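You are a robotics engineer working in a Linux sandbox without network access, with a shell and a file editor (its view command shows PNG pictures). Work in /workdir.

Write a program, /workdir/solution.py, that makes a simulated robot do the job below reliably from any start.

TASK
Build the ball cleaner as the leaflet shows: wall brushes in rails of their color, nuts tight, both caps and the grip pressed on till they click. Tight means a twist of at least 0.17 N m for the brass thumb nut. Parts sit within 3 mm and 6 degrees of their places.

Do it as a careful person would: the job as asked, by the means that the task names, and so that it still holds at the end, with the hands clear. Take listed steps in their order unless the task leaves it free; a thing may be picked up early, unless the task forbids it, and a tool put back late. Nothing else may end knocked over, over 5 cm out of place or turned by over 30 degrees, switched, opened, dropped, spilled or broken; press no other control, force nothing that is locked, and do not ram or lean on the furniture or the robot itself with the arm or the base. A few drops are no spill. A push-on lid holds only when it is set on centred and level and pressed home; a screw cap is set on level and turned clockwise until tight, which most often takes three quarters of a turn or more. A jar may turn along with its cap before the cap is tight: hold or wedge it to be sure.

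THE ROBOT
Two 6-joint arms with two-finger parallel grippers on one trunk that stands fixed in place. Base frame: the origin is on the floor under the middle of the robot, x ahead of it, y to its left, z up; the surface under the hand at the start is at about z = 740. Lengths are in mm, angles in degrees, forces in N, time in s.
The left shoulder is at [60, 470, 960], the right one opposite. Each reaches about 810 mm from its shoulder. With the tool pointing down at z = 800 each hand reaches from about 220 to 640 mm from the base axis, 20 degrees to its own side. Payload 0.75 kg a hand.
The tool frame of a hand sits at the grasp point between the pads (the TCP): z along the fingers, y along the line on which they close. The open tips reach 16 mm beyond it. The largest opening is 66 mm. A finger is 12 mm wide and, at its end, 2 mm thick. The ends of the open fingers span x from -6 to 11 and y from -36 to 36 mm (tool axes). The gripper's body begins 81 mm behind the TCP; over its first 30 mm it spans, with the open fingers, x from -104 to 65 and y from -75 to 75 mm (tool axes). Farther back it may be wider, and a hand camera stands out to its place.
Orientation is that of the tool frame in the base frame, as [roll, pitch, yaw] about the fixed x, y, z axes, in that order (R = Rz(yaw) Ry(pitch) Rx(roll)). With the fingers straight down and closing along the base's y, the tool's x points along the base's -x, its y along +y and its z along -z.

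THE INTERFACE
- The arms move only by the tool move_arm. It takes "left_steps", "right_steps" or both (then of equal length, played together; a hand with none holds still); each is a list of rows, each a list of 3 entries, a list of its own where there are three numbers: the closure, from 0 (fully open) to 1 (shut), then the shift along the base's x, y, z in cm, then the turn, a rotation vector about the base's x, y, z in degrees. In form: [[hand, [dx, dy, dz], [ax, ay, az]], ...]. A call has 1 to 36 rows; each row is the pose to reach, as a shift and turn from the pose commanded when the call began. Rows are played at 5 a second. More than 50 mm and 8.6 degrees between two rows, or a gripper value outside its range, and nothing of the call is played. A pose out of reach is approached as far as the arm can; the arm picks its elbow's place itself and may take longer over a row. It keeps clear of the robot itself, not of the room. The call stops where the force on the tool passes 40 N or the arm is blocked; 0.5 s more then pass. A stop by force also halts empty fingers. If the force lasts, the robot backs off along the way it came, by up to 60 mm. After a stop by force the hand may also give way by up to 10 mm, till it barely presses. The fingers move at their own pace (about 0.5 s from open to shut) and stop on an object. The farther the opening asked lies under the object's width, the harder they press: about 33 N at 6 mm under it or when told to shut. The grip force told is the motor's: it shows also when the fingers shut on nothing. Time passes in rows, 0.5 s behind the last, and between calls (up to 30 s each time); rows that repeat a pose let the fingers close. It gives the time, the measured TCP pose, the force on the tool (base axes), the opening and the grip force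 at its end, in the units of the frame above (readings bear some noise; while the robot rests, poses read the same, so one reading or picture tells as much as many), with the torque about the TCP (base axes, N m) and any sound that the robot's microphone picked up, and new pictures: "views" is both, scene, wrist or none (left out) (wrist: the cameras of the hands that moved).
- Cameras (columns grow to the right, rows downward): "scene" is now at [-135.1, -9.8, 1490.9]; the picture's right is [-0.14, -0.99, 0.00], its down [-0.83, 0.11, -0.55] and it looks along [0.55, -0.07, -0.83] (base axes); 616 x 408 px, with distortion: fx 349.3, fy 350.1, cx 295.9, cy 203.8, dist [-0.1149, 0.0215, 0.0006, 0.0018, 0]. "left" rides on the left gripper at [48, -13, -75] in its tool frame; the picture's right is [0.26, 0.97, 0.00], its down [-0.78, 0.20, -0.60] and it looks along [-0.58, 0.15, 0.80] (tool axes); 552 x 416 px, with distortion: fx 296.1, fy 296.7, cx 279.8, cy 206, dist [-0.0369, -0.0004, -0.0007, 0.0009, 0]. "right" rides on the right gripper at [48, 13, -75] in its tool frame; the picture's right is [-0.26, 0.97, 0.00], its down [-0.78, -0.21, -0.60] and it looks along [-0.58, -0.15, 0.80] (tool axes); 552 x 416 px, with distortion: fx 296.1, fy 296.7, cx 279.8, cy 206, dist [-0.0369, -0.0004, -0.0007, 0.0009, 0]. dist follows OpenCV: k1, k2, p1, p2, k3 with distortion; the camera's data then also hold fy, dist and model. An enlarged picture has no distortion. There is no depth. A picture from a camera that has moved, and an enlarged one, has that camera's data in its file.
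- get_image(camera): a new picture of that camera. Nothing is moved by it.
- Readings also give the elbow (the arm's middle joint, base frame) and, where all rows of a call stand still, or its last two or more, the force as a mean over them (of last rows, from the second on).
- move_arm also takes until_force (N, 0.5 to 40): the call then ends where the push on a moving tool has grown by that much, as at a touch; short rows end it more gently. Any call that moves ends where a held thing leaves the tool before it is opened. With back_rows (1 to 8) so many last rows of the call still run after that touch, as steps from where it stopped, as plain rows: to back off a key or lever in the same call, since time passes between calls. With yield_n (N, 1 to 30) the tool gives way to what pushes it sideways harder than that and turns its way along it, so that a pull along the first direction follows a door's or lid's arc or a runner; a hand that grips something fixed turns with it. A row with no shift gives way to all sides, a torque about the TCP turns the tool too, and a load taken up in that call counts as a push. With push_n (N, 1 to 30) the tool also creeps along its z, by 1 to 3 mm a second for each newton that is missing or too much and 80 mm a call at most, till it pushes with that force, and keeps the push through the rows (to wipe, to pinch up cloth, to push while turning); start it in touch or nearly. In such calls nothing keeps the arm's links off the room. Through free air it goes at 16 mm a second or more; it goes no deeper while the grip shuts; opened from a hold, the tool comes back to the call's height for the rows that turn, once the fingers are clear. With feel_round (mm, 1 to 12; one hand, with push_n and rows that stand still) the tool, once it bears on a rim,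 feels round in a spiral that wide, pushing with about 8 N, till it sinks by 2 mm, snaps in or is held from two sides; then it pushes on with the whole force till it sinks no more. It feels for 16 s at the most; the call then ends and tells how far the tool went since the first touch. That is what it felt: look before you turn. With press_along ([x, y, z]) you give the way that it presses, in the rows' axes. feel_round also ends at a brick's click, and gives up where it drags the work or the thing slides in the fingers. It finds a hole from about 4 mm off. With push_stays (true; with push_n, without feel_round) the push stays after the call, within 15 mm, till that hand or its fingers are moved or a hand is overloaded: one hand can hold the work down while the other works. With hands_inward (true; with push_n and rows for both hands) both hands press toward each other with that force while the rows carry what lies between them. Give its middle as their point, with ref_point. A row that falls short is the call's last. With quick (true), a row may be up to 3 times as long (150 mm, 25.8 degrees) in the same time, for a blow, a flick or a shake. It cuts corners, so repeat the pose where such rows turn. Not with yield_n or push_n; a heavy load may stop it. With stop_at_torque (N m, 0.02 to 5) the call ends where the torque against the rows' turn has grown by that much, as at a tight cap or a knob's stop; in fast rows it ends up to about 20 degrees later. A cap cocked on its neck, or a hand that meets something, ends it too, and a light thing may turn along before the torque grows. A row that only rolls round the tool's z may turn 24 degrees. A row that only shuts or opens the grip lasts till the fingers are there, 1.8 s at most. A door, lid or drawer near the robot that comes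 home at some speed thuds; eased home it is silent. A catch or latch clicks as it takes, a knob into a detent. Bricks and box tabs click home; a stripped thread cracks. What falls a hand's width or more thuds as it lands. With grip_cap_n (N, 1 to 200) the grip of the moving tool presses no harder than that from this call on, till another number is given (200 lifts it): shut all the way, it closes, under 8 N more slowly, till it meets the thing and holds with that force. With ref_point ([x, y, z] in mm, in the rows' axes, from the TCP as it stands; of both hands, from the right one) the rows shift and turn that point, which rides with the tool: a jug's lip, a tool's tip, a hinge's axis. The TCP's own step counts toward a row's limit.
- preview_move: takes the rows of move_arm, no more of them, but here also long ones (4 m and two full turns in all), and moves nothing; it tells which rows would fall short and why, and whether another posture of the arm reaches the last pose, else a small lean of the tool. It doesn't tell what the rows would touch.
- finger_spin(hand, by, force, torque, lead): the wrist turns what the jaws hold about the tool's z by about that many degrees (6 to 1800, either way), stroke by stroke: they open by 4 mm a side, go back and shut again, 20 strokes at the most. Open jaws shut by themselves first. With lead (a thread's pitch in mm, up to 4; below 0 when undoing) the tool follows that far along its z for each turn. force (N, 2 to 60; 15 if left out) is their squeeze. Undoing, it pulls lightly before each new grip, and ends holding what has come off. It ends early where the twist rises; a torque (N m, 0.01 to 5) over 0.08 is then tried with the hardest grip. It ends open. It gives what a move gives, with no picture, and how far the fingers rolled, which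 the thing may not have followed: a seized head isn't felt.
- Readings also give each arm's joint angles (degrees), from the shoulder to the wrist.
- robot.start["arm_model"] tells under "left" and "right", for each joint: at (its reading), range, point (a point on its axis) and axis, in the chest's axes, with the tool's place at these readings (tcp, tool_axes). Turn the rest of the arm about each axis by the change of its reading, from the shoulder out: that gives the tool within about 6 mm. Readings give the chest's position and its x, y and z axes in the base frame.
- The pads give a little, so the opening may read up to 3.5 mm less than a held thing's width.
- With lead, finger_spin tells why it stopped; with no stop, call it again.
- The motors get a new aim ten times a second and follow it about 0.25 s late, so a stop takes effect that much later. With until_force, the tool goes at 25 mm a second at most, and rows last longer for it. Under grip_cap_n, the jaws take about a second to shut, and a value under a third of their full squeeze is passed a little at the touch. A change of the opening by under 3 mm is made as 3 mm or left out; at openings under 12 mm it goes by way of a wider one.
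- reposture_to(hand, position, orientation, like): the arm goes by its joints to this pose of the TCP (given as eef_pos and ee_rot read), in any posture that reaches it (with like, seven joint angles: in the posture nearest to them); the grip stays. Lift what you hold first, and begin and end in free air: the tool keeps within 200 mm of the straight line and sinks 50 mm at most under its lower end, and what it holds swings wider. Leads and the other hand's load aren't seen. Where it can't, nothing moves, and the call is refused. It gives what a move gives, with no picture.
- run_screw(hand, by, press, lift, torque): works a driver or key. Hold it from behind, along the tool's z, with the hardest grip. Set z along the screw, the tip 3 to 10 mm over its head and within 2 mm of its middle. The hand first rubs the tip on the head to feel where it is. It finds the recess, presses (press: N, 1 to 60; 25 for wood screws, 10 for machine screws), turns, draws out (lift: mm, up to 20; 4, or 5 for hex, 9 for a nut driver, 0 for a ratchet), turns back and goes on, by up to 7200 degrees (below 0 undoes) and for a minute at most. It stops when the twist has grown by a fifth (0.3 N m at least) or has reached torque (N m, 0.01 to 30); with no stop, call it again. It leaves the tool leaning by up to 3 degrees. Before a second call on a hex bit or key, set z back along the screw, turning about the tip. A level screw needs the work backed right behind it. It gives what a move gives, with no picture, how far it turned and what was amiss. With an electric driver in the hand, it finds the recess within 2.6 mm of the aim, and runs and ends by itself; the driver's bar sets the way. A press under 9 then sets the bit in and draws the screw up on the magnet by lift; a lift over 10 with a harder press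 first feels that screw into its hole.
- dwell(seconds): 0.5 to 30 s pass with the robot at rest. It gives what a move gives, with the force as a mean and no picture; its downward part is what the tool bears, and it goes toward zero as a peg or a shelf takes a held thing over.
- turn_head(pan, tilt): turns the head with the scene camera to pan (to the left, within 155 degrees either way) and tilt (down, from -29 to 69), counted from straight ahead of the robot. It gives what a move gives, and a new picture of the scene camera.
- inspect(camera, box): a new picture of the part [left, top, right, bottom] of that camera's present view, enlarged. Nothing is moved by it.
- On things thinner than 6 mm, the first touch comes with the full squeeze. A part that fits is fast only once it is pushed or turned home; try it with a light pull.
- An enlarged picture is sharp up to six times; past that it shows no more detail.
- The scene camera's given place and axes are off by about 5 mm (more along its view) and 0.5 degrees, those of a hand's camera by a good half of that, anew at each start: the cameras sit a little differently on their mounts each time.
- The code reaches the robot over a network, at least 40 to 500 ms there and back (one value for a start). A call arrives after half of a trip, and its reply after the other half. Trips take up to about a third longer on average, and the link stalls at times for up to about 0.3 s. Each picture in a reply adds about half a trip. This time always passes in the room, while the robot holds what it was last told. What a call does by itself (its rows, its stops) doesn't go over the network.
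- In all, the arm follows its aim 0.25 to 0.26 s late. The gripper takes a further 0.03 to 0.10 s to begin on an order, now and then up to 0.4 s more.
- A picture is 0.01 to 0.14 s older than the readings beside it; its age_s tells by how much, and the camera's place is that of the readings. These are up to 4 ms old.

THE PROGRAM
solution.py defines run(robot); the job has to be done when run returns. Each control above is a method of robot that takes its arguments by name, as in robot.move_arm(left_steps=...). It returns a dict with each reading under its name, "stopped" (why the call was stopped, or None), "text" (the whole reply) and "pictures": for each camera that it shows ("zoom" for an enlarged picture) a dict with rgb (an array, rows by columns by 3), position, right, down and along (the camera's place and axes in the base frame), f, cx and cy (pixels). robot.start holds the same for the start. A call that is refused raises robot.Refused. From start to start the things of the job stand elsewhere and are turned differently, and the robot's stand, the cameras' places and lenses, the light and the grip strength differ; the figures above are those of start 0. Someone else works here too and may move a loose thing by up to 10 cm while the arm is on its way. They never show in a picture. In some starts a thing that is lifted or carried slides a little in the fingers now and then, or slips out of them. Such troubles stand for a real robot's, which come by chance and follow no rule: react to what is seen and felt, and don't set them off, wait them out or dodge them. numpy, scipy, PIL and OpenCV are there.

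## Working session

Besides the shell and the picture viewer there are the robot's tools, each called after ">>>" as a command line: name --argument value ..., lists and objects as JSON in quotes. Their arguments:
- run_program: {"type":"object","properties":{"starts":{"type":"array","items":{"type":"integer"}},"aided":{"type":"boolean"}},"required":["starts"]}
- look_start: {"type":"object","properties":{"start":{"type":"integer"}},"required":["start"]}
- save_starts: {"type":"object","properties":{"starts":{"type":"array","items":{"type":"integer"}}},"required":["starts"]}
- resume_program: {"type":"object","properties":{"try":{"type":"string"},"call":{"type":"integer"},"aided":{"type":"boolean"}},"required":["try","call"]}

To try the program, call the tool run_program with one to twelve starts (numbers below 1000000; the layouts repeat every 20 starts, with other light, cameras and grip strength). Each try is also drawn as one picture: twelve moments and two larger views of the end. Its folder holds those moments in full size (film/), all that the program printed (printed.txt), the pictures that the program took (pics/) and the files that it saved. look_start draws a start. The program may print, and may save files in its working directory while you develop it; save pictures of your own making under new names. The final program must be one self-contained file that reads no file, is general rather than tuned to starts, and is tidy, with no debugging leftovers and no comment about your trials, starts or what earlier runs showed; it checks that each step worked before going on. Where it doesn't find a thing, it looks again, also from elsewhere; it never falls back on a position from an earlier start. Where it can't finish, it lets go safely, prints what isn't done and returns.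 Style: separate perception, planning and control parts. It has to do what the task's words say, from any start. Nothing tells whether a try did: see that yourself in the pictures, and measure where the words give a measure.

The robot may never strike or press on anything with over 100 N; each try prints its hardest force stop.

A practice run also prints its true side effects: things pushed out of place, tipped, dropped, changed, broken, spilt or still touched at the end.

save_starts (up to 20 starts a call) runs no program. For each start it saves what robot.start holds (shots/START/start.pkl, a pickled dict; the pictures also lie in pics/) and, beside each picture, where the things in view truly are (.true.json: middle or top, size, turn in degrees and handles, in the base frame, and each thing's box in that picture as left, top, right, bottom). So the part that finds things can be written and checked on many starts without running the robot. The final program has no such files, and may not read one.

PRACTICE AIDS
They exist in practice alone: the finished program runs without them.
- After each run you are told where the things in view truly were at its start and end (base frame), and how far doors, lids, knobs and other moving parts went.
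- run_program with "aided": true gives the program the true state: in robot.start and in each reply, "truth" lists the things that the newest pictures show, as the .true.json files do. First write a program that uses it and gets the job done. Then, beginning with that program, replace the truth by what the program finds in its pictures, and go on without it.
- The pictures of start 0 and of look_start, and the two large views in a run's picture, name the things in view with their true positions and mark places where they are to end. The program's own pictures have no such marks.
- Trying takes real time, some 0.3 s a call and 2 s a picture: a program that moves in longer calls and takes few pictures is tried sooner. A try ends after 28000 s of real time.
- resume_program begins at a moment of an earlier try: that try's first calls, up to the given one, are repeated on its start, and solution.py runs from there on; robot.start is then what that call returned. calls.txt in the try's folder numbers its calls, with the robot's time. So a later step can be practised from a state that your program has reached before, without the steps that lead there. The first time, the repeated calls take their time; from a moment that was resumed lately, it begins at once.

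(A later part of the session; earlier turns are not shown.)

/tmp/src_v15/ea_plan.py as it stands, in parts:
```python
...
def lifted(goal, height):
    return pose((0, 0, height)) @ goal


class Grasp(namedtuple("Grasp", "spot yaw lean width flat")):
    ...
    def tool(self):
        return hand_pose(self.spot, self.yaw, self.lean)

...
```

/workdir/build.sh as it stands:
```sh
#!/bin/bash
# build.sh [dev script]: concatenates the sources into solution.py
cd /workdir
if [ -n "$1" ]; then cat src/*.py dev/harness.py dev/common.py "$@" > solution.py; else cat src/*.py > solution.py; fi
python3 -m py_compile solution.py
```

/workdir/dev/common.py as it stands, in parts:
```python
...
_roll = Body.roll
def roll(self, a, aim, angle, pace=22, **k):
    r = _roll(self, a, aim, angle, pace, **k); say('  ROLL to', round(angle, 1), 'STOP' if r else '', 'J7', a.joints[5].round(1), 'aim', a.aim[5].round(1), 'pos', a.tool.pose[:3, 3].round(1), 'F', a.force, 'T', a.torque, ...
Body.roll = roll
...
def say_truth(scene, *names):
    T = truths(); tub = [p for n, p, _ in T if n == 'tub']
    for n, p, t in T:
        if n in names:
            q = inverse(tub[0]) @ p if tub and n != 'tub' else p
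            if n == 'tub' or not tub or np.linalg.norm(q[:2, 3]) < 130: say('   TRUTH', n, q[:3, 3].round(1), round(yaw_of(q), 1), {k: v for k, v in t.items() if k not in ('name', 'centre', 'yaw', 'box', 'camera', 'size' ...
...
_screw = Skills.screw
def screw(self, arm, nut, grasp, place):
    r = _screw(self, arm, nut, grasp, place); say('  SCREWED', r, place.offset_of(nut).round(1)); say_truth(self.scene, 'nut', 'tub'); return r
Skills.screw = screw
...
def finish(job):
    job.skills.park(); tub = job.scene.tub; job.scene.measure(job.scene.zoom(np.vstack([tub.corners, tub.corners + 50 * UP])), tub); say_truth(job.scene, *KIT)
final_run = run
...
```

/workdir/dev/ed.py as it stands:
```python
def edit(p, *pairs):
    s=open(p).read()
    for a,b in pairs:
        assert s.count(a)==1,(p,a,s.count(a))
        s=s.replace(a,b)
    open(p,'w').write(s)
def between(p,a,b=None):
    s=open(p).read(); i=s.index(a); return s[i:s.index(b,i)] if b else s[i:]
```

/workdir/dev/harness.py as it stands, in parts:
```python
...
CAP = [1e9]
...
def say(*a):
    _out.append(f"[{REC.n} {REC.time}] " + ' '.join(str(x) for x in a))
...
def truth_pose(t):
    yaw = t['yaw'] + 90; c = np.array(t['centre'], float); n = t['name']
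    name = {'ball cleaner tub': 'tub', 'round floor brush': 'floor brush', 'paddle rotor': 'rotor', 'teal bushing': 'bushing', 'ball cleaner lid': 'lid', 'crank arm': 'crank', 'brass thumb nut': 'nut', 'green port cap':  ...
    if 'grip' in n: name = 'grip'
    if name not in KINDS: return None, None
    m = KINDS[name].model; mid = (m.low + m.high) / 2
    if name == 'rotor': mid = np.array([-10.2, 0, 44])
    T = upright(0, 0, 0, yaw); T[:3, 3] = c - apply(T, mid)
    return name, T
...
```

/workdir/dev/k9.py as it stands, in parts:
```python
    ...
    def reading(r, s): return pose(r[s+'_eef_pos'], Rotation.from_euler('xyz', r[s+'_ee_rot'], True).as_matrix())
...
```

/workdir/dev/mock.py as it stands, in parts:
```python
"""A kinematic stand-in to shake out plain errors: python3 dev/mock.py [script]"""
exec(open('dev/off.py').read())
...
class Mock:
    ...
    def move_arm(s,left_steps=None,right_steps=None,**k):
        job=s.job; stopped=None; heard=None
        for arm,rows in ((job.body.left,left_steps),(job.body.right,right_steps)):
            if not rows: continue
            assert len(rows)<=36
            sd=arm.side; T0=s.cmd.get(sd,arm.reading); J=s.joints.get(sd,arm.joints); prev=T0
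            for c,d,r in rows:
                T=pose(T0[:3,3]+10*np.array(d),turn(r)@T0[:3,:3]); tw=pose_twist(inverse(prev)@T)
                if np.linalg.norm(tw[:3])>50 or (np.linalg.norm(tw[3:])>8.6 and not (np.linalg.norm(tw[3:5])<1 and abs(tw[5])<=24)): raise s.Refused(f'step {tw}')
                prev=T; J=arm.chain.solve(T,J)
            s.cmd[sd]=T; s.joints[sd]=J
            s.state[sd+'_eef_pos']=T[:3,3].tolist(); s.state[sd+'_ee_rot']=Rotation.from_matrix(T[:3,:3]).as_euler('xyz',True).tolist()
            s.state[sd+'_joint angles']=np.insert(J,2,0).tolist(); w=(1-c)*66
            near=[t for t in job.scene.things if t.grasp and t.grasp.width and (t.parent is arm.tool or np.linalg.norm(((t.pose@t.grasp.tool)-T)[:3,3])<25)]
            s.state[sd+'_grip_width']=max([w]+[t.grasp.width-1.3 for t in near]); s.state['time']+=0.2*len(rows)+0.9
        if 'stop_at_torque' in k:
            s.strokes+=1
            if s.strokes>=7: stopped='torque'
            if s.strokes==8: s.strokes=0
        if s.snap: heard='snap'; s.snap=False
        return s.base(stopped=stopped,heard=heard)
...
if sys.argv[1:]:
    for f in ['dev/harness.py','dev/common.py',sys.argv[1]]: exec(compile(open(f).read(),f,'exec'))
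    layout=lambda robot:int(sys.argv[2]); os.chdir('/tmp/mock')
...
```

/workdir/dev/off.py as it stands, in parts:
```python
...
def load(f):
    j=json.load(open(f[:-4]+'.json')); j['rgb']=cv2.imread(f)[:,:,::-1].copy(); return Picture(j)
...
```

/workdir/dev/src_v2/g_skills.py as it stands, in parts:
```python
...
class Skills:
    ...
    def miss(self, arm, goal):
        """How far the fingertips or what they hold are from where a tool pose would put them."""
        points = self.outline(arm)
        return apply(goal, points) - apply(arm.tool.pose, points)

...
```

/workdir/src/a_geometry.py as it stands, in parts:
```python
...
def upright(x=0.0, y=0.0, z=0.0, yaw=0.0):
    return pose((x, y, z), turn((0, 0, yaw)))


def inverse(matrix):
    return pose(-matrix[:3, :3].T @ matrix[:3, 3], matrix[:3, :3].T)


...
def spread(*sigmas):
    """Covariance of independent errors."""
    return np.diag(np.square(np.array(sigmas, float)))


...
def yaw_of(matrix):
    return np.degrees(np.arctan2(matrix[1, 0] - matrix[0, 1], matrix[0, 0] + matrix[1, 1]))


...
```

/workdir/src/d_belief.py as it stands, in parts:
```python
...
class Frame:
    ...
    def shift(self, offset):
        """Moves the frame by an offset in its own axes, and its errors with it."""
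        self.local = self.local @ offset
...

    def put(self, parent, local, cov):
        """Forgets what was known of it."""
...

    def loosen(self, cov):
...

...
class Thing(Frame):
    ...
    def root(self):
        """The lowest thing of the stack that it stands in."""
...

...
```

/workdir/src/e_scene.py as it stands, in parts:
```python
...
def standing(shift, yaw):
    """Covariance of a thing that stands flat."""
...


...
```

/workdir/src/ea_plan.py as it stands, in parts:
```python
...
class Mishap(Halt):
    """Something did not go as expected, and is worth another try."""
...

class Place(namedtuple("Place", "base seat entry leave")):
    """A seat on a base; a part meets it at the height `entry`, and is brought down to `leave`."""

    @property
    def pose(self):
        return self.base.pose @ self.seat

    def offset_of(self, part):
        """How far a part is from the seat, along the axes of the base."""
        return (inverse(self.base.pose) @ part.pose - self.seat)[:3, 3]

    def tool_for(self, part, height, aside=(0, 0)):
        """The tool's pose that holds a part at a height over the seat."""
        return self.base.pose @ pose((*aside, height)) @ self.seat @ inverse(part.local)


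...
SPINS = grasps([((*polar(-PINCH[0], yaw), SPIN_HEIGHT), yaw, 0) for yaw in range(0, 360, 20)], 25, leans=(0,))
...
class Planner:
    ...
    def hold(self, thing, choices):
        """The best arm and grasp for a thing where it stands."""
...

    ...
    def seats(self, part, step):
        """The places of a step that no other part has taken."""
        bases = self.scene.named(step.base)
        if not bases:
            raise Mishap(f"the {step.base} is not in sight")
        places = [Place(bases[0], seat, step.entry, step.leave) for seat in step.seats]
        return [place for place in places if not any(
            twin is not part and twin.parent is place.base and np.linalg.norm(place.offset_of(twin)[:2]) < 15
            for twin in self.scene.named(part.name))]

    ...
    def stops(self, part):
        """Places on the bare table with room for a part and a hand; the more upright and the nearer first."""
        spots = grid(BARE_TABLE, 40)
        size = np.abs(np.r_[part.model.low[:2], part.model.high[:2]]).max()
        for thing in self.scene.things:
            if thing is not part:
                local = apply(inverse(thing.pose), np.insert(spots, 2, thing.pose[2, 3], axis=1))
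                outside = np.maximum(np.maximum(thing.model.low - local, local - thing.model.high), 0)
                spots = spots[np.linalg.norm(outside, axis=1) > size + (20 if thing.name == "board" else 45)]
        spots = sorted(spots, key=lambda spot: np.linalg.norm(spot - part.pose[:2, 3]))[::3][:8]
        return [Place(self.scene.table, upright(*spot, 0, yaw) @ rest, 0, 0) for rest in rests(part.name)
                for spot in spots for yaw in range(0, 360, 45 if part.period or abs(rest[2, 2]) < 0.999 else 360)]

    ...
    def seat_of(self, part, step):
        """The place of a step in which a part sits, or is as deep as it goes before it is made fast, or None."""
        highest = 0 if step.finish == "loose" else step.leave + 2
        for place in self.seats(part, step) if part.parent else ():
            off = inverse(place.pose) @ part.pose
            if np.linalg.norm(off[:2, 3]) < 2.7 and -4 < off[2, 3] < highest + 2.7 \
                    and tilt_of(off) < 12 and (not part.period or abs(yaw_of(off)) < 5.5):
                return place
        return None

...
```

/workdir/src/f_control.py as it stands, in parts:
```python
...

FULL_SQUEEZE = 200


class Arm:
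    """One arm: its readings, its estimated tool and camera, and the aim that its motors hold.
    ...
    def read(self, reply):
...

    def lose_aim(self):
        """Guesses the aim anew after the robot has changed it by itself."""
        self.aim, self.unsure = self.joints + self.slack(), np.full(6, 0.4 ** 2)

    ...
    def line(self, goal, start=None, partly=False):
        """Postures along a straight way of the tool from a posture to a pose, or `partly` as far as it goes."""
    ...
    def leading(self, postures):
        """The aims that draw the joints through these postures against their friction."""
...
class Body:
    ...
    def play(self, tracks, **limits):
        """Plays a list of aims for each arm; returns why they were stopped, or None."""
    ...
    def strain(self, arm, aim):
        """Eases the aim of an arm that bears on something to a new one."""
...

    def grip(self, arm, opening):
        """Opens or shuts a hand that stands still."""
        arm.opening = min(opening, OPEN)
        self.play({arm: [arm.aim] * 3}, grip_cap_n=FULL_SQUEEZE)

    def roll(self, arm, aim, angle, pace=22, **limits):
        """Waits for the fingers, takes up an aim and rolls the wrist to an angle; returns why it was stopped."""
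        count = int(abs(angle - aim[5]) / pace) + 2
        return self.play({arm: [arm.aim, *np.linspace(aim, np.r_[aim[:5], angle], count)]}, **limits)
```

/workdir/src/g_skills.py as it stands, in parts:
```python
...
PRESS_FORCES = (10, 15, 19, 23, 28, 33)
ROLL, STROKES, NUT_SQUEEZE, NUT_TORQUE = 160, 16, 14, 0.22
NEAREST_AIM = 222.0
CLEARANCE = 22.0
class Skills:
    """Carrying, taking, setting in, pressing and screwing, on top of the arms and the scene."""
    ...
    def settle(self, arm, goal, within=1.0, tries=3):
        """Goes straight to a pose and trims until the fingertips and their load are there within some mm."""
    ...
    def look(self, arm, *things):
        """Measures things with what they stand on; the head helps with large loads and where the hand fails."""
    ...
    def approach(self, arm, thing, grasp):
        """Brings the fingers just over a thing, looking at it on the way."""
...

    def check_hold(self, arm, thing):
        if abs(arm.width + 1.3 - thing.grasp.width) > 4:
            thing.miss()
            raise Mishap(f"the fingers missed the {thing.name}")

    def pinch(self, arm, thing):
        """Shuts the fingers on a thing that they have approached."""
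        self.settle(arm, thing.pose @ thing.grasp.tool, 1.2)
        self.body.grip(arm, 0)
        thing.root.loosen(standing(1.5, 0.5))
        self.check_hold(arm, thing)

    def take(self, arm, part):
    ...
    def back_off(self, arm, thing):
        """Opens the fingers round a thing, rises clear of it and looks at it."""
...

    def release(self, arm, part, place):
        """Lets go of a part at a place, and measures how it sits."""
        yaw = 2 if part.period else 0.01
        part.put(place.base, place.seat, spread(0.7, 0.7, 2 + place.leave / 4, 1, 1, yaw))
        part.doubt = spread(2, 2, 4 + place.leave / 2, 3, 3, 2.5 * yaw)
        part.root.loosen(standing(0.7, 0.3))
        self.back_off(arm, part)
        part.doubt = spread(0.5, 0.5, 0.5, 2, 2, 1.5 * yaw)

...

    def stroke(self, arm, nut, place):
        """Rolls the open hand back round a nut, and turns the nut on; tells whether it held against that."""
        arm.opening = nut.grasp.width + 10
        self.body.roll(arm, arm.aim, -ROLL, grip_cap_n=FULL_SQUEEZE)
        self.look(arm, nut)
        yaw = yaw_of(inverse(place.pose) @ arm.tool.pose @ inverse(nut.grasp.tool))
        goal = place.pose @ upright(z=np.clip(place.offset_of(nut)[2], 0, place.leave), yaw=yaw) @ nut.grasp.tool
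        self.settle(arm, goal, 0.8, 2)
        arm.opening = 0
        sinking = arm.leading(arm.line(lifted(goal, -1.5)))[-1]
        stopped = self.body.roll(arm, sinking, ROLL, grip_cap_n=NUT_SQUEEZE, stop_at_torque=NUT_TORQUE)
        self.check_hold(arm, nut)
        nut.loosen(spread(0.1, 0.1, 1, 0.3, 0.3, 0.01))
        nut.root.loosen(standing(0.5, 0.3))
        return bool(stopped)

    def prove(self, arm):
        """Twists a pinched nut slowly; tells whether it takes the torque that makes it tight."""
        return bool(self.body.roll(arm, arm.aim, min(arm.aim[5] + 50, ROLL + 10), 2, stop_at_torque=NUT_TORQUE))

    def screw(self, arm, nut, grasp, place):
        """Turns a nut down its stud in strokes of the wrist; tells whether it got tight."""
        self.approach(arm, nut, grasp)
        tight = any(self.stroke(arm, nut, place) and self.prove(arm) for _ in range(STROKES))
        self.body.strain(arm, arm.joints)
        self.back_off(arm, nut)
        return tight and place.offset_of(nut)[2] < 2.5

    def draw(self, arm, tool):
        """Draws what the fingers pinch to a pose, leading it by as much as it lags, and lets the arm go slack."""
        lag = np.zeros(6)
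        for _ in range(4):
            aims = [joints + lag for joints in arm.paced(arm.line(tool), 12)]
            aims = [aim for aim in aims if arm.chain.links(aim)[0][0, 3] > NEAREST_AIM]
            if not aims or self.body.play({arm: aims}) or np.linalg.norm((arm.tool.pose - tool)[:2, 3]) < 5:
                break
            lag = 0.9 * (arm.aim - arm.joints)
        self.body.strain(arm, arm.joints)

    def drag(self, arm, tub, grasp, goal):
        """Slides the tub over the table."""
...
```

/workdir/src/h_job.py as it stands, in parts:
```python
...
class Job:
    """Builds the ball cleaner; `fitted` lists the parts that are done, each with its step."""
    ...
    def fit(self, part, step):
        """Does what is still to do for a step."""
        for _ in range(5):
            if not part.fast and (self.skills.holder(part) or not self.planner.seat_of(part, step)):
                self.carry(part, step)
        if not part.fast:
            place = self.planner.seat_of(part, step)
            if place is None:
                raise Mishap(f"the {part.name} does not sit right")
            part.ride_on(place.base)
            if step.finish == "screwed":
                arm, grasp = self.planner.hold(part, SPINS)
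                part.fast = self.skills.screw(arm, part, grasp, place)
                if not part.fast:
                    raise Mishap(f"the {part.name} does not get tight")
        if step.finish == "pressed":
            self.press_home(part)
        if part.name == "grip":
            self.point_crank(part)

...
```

```bash
cd /workdir; cat > /tmp/e.py <<'E'
exec(open('dev/ed.py').read())
G='src/g_skills.py'
edit(G,
("ROLL, STROKES, NUT_SQUEEZE, NUT_TORQUE = 160, 16, 14, 0.22\n",
 "ROLL, STROKES, DROP_PER_STROKE = 160, 14, 0.9\n"
 "# In N m: the rise that ends a stroke, the twist that is aimed at, and the least that is tight beyond the friction.\n"
 "NUT_RISE, NUT_TWIST, NUT_TIGHT = 0.15, 0.39, 0.25\n"),
(between(G,"    def stroke(self","    def draw(self"),
'''    def stroke(self, arm, nut, place):
        """Rolls the open hand back round a nut, and turns the nut on; tells whether it began to hold against that."""
        arm.opening = nut.grasp.width + 10
        self.body.roll(arm, -ROLL)
        self.look(arm, nut)
        height = np.clip(place.offset_of(nut)[2], 0, place.leave)
        yaw = yaw_of(inverse(place.pose) @ arm.tool.pose @ inverse(nut.grasp.tool))
        goal = place.pose @ upright(z=height, yaw=yaw) @ nut.grasp.tool
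        self.settle(arm, goal, 0.8, 2)
        arm.opening = 0
        sinking = arm.leading(arm.line(lifted(goal, -1.5)))[-1]
        stopped = self.body.roll(arm, ROLL, 16, sinking, stop_at_torque=NUT_RISE)
        nut.shift(pose((0, 0, -min(height, DROP_PER_STROKE))))
        nut.loosen(spread(0.1, 0.1, 0.7, 0.3, 0.3, 0.01))
        nut.root.loosen(standing(1, 0.5))
        return bool(stopped) or not self.holding(arm, nut)

    def wrench(self, arm, nut):
        """Takes a nut anew and twists it in small steps, as long as the torque grows; returns the greatest."""
        self.back_off(arm, nut)
        self.approach(arm, nut, nut.grasp)
        self.pinch(arm, nut)
        twists = []
        while len(twists) < 3 or max(twists[-2:]) > max(twists[:-2]):
            self.body.roll(arm, arm.aim[5] + 4)
            twists.append(arm.twist)
            if arm.twist > NUT_TWIST:
                break
        self.body.strain(arm, arm.joints)
        return max(twists)

    def screw(self, arm, nut, grasp, place):
        """Turns a nut down its stud in strokes of the wrist, and makes it tight."""
        nut.fast = True
        self.approach(arm, nut, grasp)
        tight = any(self.stroke(arm, nut, place) and self.wrench(arm, nut) > NUT_TIGHT for _ in range(STROKES))
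        self.back_off(arm, nut)
        if not tight or place.offset_of(nut)[2] > 3:
            raise Mishap(f"the {nut.name} does not get tight")

'''),
('''    def check_hold(self, arm, thing):
        if abs(arm.width + 1.3 - thing.grasp.width) > 4:
            thing.miss()
            raise Mishap(f"the fingers missed the {thing.name}")
''','''    def holding(self, arm, thing):
        """Tells whether shut fingers are as far apart as a thing is wide."""
        return abs(arm.width + 1.3 - thing.grasp.width) < 4
'''),
('''        self.check_hold(arm, thing)
''','''        if not self.holding(arm, thing):
            thing.miss()
            raise Mishap(f"the fingers missed the {thing.name}")
'''),
("        part.put(place.base, place.seat, spread(0.7, 0.7, 2 + place.leave / 4, 1, 1, yaw))\n",
 "        sitting = lifted(place.seat, 0 if part.fast else place.rest)\n"
 "        part.put(place.base, sitting, spread(0.7, 0.7, 2 + (place.leave - place.rest) / 4, 1, 1, yaw))\n"),
)
F='src/f_control.py'
edit(F,
("FULL_SQUEEZE = 200\n\n\n","\n"),
("self.play({arm: [arm.aim] * 3}, grip_cap_n=FULL_SQUEEZE)","self.play({arm: [arm.aim] * 3})"),
(between(F,"    def roll(self"),
'''    def roll(self, arm, angle, pace=22, aim=None, **limits):
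        """Waits for the fingers, takes up an aim and rolls the wrist to an angle; returns why it was stopped."""
        aim = arm.aim if aim is None else aim
        count = int(abs(angle - aim[5]) / pace) + 2
        return self.play({arm: [arm.aim, *np.linspace(aim, np.r_[aim[:5], angle], count)]}, **limits)


'''),
('''    def lose_aim(self):''','''    @property
    def twist(self):
        """The torque with which the hand turns something clockwise."""
        return -self.torque @ self.reading[:3, 2]

    def lose_aim(self):'''),
)
P='src/ea_plan.py'
edit(P,
('''"base seat entry leave")):
    """A seat on a base; a part meets it at the height `entry`, and is brought down to `leave`."""''',
'''"base seat entry leave rest")):
    """A seat on a base; a part meets it at the height `entry`, is brought down to `leave` and stays at `rest`."""'''),
('''        places = [Place(bases[0], seat, step.entry, step.leave) for seat in step.seats]
''','''        rest = 0 if step.finish == "loose" else step.leave
        places = [Place(bases[0], seat, step.entry, step.leave, rest) for seat in step.seats]
'''),
("upright(*spot, 0, yaw) @ rest, 0, 0) for rest","upright(*spot, 0, yaw) @ rest, 0, 0, 0) for rest"),
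('''        highest = 0 if step.finish == "loose" else step.leave + 2
''',''),
("-4 < off[2, 3] < highest + 2.7 \\","-4 < off[2, 3] < place.rest + (4.7 if place.rest else 2.7) \\"),
)
H='src/h_job.py'
edit(H,
(between(H,'''            if step.finish == "screwed":''','''        if step.finish == "pressed":'''),
'''        if step.finish == "screwed":
            arm, grasp = self.planner.hold(part, SPINS)
            place = min(self.planner.seats(part, step), key=lambda place: np.linalg.norm(place.offset_of(part)))
            self.skills.screw(arm, part, grasp, place)
'''))
edit('dev/harness.py',
("def roll(self, a, aim, angle, pace=22, **k):\n    r = _roll(self, a, aim, angle, pace, **k);","def roll(self, a, angle, *b, **k):\n    r = _roll(self, a, angle, *b, **k);"),
("    r = _screw(self, arm, nut, grasp, place); say('  SCREWED', r, place.offset_of(nut).round(1)); say_truth(self.scene, 'nut', 'tub'); return r",
 "    try: _screw(self, arm, nut, grasp, place)\n    finally: say('  SCREWED', place.offset_of(nut).round(1)); say_truth(self.scene, 'nut', 'tub', 'lid')\n_wrench = Skills.wrench\ndef wrench(self, arm, nut):\n    r = _wrench(self, arm, nut); say('  WRENCHED', round(r, 2)); return r\nSkills.wrench = wrench"),
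("    if 'grip' in n: name = 'grip'\n","    if 'grip' in n: name = 'grip'\n"),
)
edit('dev/mock.py',
('''            if s.strokes>=7: stopped='torque'
            if s.strokes==8: s.strokes=0
''','''            if s.strokes>=7: stopped='torque'; s.strokes=0
        for sd in ('left','right'): s.state[sd+'_torque']=[0,0,0.3]
'''))
E
python3 /tmp/e.py; sed -n 1,12p src/f_control.py; tail -c 300 src/f_control.py; python3 dev/mock.py; python3 - <<'E'
import pickle
L=pickle.load(open('runs/017_start5/log.pkl','rb'))['log']
t=[l['reply']['truth'] for l in L if l['reply'].get('truth')]
print(sorted({x['name'] for tt in t for x in tt}))
for x in t[-1]: print({k:v for k,v in x.items() if k not in('box','camera')})
E
```

```text
# =============================================================================
# Control: moving two soft arms
# =============================================================================


class Arm:
    """One arm: its readings, its estimated tool and camera, and the aim that its motors hold.

    A joint sags from its aim and rests anywhere within a friction band, so the aim has to lead it.
    Each move also scatters a little, so where the aim lies is learnt over several moves.
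    """

 for the fingers, takes up an aim and rolls the wrist to an angle; returns why it was stopped."""
        aim = arm.aim if aim is None else aim
        count = int(abs(angle - aim[5]) / pace) + 2
        return self.play({arm: [arm.aim, *np.linspace(aim, np.r_[aim[:5], angle], count)]}, **limits)


Trouble: the nut does not get tight.
Trouble: the nut does not get tight.
Trouble: the nut does not get tight.
Trouble: the nut does not get tight.
Trouble: the nut does not get tight.
Trouble: the nut does not get tight.
Trouble: the nut does not get tight.
Trouble: the nut does not get tight.
Stopped: the nut does not get tight.
Not done: the nut.
Not done: the nut.
Not done: the nut.
Not done: the port cap.
Not done: the bushing.
Not done: the crank.
Not done: the grip.
Not done: the shaft cap.
robot time 2596 cpu 14
['ball cleaner lid', 'ball cleaner tub', 'black shaft cap', 'blue wall brush', 'brass thumb nut', 'crank arm', 'green port cap', 'paddle rotor', 'red wall brush', 'round floor brush', 'seal ring', 'teal bushing']
{'name': 'ball cleaner tub', 'centre': [298.0, -38.0, 791.0], 'size': [190.0, 194.0, 103.0], 'yaw': -86.0, 'tilt': 0, 'foot_top_z': [740.0, 843.0]}
{'name': 'round floor brush', 'centre': [295.0, -38.0, 768.0], 'size': [94.0, 94.0, 24.0], 'yaw': -125.0, 'tilt': 0, 'foot_top_z': [756.0, 780.0]}
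{'name': 'red wall brush', 'centre': [459.0, 185.0, 779.0], 'size': [40.0, 16.0, 60.0], 'yaw': -90.0, 'tilt': 0, 'foot_top_z': [749.0, 809.0]}
{'name': 'red wall brush', 'centre': [599.0, 185.0, 779.0], 'size': [40.0, 16.0, 60.0], 'yaw': -90.0, 'tilt': 0, 'foot_top_z': [749.0, 809.0]}
{'name': 'blue wall brush', 'centre': [529.0, 185.0, 779.0], 'size': [40.0, 16.0, 60.0], 'yaw': -90.0, 'tilt': 0, 'foot_top_z': [749.0, 809.0]}
{'name': 'blue wall brush', 'centre': [669.0, 185.0, 779.0], 'size': [40.0, 16.0, 60.0], 'yaw': -90.0, 'tilt': 0, 'foot_top_z': [749.0, 809.0]}
{'name': 'paddle rotor', 'centre': [286.0, -41.0, 825.0], 'size': [78.0, 68.0, 88.0], 'yaw': -86.0, 'tilt': 3, 'foot_top_z': [778.0, 871.0]}
{'name': 'seal ring', 'centre': [306.0, -37.0, 820.0], 'size': [188.0, 178.0, 5.0], 'yaw': -86.0, 'tilt': 0, 'foot_top_z': [818.0, 823.0]}
{'name': 'teal bushing', 'centre': [296.0, -40.0, 833.0], 'size': [30.0, 30.0, 19.0], 'yaw': -119.0, 'tilt': 3, 'foot_top_z': [823.0, 844.0]}
{'name': 'ball cleaner lid', 'centre': [306.0, -38.0, 831.0], 'size': [188.0, 178.0, 17.0], 'yaw': -86.0, 'tilt': 0, 'foot_top_z': [823.0, 840.0]}
{'name': 'crank arm', 'centre': [298.0, -72.0, 864.0], 'size': [83.0, 24.0, 36.0], 'yaw': -86.0, 'tilt': 5, 'foot_top_z': [842.0, 886.0]}
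{'name': 'brass thumb nut', 'centre': [674.0, -155.0, 757.0], 'size': [25.0, 25.0, 17.0], 'yaw': -90.0, 'tilt': 0, 'foot_top_z': [749.0, 766.0]}
{'name': 'brass thumb nut', 'centre': [609.0, -155.0, 757.0], 'size': [25.0, 25.0, 17.0], 'yaw': -90.0, 'tilt': 0, 'foot_top_z': [749.0, 766.0]}
{'name': 'brass thumb nut', 'centre': [544.0, -155.0, 757.0], 'size': [25.0, 25.0, 17.0], 'yaw': -90.0, 'tilt': 0, 'foot_top_z': [749.0, 766.0]}
{'name': 'green port cap', 'centre': [471.0, -168.0, 755.0], 'size': [58.0, 58.0, 13.0], 'yaw': -90.0, 'tilt': 0, 'foot_top_z': [749.0, 762.0]}
{'name': 'black shaft cap', 'centre': [296.0, -42.0, 869.0], 'size': [21.0, 21.0, 16.0], 'yaw': -47.0, 'tilt': 4, 'foot_top_z': [860.0, 877.0]}Traceback (most recent call last):
  File "/tmp/e.py", line 110, in <module>
    edit('dev/harness.py',
    ~~~~^^^^^^^^^^^^^^^^^^
    ("def roll(self, a, aim, angle, pace=22, **k):\n    r = _roll(self, a, aim, angle, pace, **k);","def roll(self, a, angle, *b, **k):\n    r = _roll(self, a, angle, *b, **k);"),
    ^^^^^^^^^^^^^^^^^^^^^^^^^^^^^^^^^^^^^^^^^^^^^^^^^^^^^^^^^^^^^^^^^^^^^^^^^^^^^^^^^^^^^^^^^^^^^^^^^^^^^^^^^^^^^^^^^^^^^^^^^^^^^^^^^^^^^^^^^^^^^^^^^^^^^^^^^^^^^^^^^^^^^^^^^^^^^^^
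    ...<2 lines>...
    ("    if 'grip' in n: name = 'grip'\n","    if 'grip' in n: name = 'grip'\n"),
    ^^^^^^^^^^^^^^^^^^^^^^^^^^^^^^^^^^^^^^^^^^^^^^^^^^^^^^^^^^^^^^^^^^^^^^^^^^^^^^
    )
    ^
  File "<string>", line 4, in edit
AssertionError: ('dev/harness.py', 'def roll(self, a, aim, angle, pace=22, **k):\n    r = _roll(self, a, aim, angle, pace, **k);', 0)
```

```bash
cd /workdir; cat > /tmp/e.py <<'E'
exec(open('dev/ed.py').read())
edit('dev/harness.py',
("def roll(self, a, aim, angle, pace=22, **k):\n    r = _roll(self, a, aim, angle, pace, **k);" if False else "def roll(self, a, aim, angle, pace=22, **k):","def roll(self, a, angle, *b, **k):"),
)
E
grep -n "def roll" -A2 dev/harness.py | cut -c1-120; grep -n "def screw" -A2 dev/harness.py | cut -c1-200
```

```text
(no output)
```

```bash
cd /workdir; grep -n "roll\|screw" dev/harness.py dev/common.py | cut -c1-200; wc -l dev/harness.py dev/common.py
```

```text
dev/common.py:16:_roll = Body.roll
dev/common.py:17:def roll(self, a, aim, angle, pace=22, **k):
dev/common.py:18:    r = _roll(self, a, aim, angle, pace, **k); say('  ROLL to', round(angle, 1), 'STOP' if r else '', 'J7', a.joints[5].round(1), 'aim', a.aim[5].round(1), 'pos', a.tool.pose[:3, 3].r
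dev/common.py:19:Body.roll = roll
dev/common.py:62:_screw = Skills.screw
dev/common.py:63:def screw(self, arm, nut, grasp, place):
dev/common.py:64:    r = _screw(self, arm, nut, grasp, place); say('  SCREWED', r, place.offset_of(nut).round(1)); say_truth(self.scene, 'nut', 'tub'); return r
dev/common.py:65:Skills.screw = screw
   65 dev/harness.py
  123 dev/common.py
  188 total
```

```bash
cd /workdir; cat > /tmp/e.py <<'E'
exec(open('dev/ed.py').read())
edit('dev/common.py',
("def roll(self, a, aim, angle, pace=22, **k):\n    r = _roll(self, a, aim, angle, pace, **k);","def roll(self, a, angle, *b, **k):\n    r = _roll(self, a, angle, *b, **k);"),
("    r = _screw(self, arm, nut, grasp, place); say('  SCREWED', r, place.offset_of(nut).round(1)); say_truth(self.scene, 'nut', 'tub'); return r",
 "    try: _screw(self, arm, nut, grasp, place)\n    finally: say('  SCREWED', place.offset_of(nut).round(1)); say_truth(self.scene, 'nut', 'tub', 'lid')\n_wrench = Skills.wrench\ndef wrench(self, arm, nut):\n    r = _wrench(self, arm, nut); say('  WRENCHED', round(r, 2)); say_truth(self.scene, 'nut'); return r\nSkills.wrench = wrench"),
)
edit('dev/mock.py',
('''            if s.strokes>=7: stopped='torque'
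            if s.strokes==8: s.strokes=0
''','''            if s.strokes>=7: stopped='torque'; s.strokes=0
        for sd in ('left','right'): s.state[sd+'_torque']=[0,0,0.3]
'''))
E
python3 /tmp/e.py; cat > dev/y2.py <<'E'
def main(robot):
    CAP[0] = 1250
    final_run(robot)
E
python3 dev/mock.py; python3 dev/mock.py dev/y2.py 0; tail -5 /tmp/mock/say.txt | cut -c1-200
```

```text
The ball cleaner is built.
robot time 844 cpu 7
The ball cleaner is built.
robot time 844 cpu 8
[493 833.9999999999998] move r by [ -0.1   0.1 -24.9] off [ 0.1 -0.1 -0.1] Fz 0.2 w 19.3
[495 835.6999999999998] move r by [-0.1  0.1 -7.9] off [ 0.1 -0.1 -0.1] Fz 0.2 w 0.0 C
[496 837.5999999999998]   strain [298.8 -31.2 894.7] F [-0.3  0.3  0.2] T [0.  0.  0.3] w 0.0 clicks 3
[497 839.2999999999998] move r by [-0. -0. 25.] off [ 0.1 -0.   0.3] Fz 0.2 w 0.0
[498 844.1999999999998] move r by [  44.1 -508.7   51. ] off [ 0.1 -0.1 -0. ] Fz 0.2 w 0.0
```

```bash
cd /workdir; cat > dev/y2.py <<'E'
JOBS = []
_job = Job.__init__
def job_init(self, robot): _job(self, robot); JOBS.append(self)
Job.__init__ = job_init
_do = Job.do
def do(self, step):
    say('######## STEP', step.part); _do(self, step)
Job.do = do
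def main(robot):
    CAP[0] = 1300
    final_run(robot)
    print('time', robot.time); finish(JOBS[0])
E
python3 dev/mock.py dev/y2.py 0 && ./build.sh dev/y2.py
```

```text
The ball cleaner is built.
time 844.1999999999998
robot time 844 cpu 8
```

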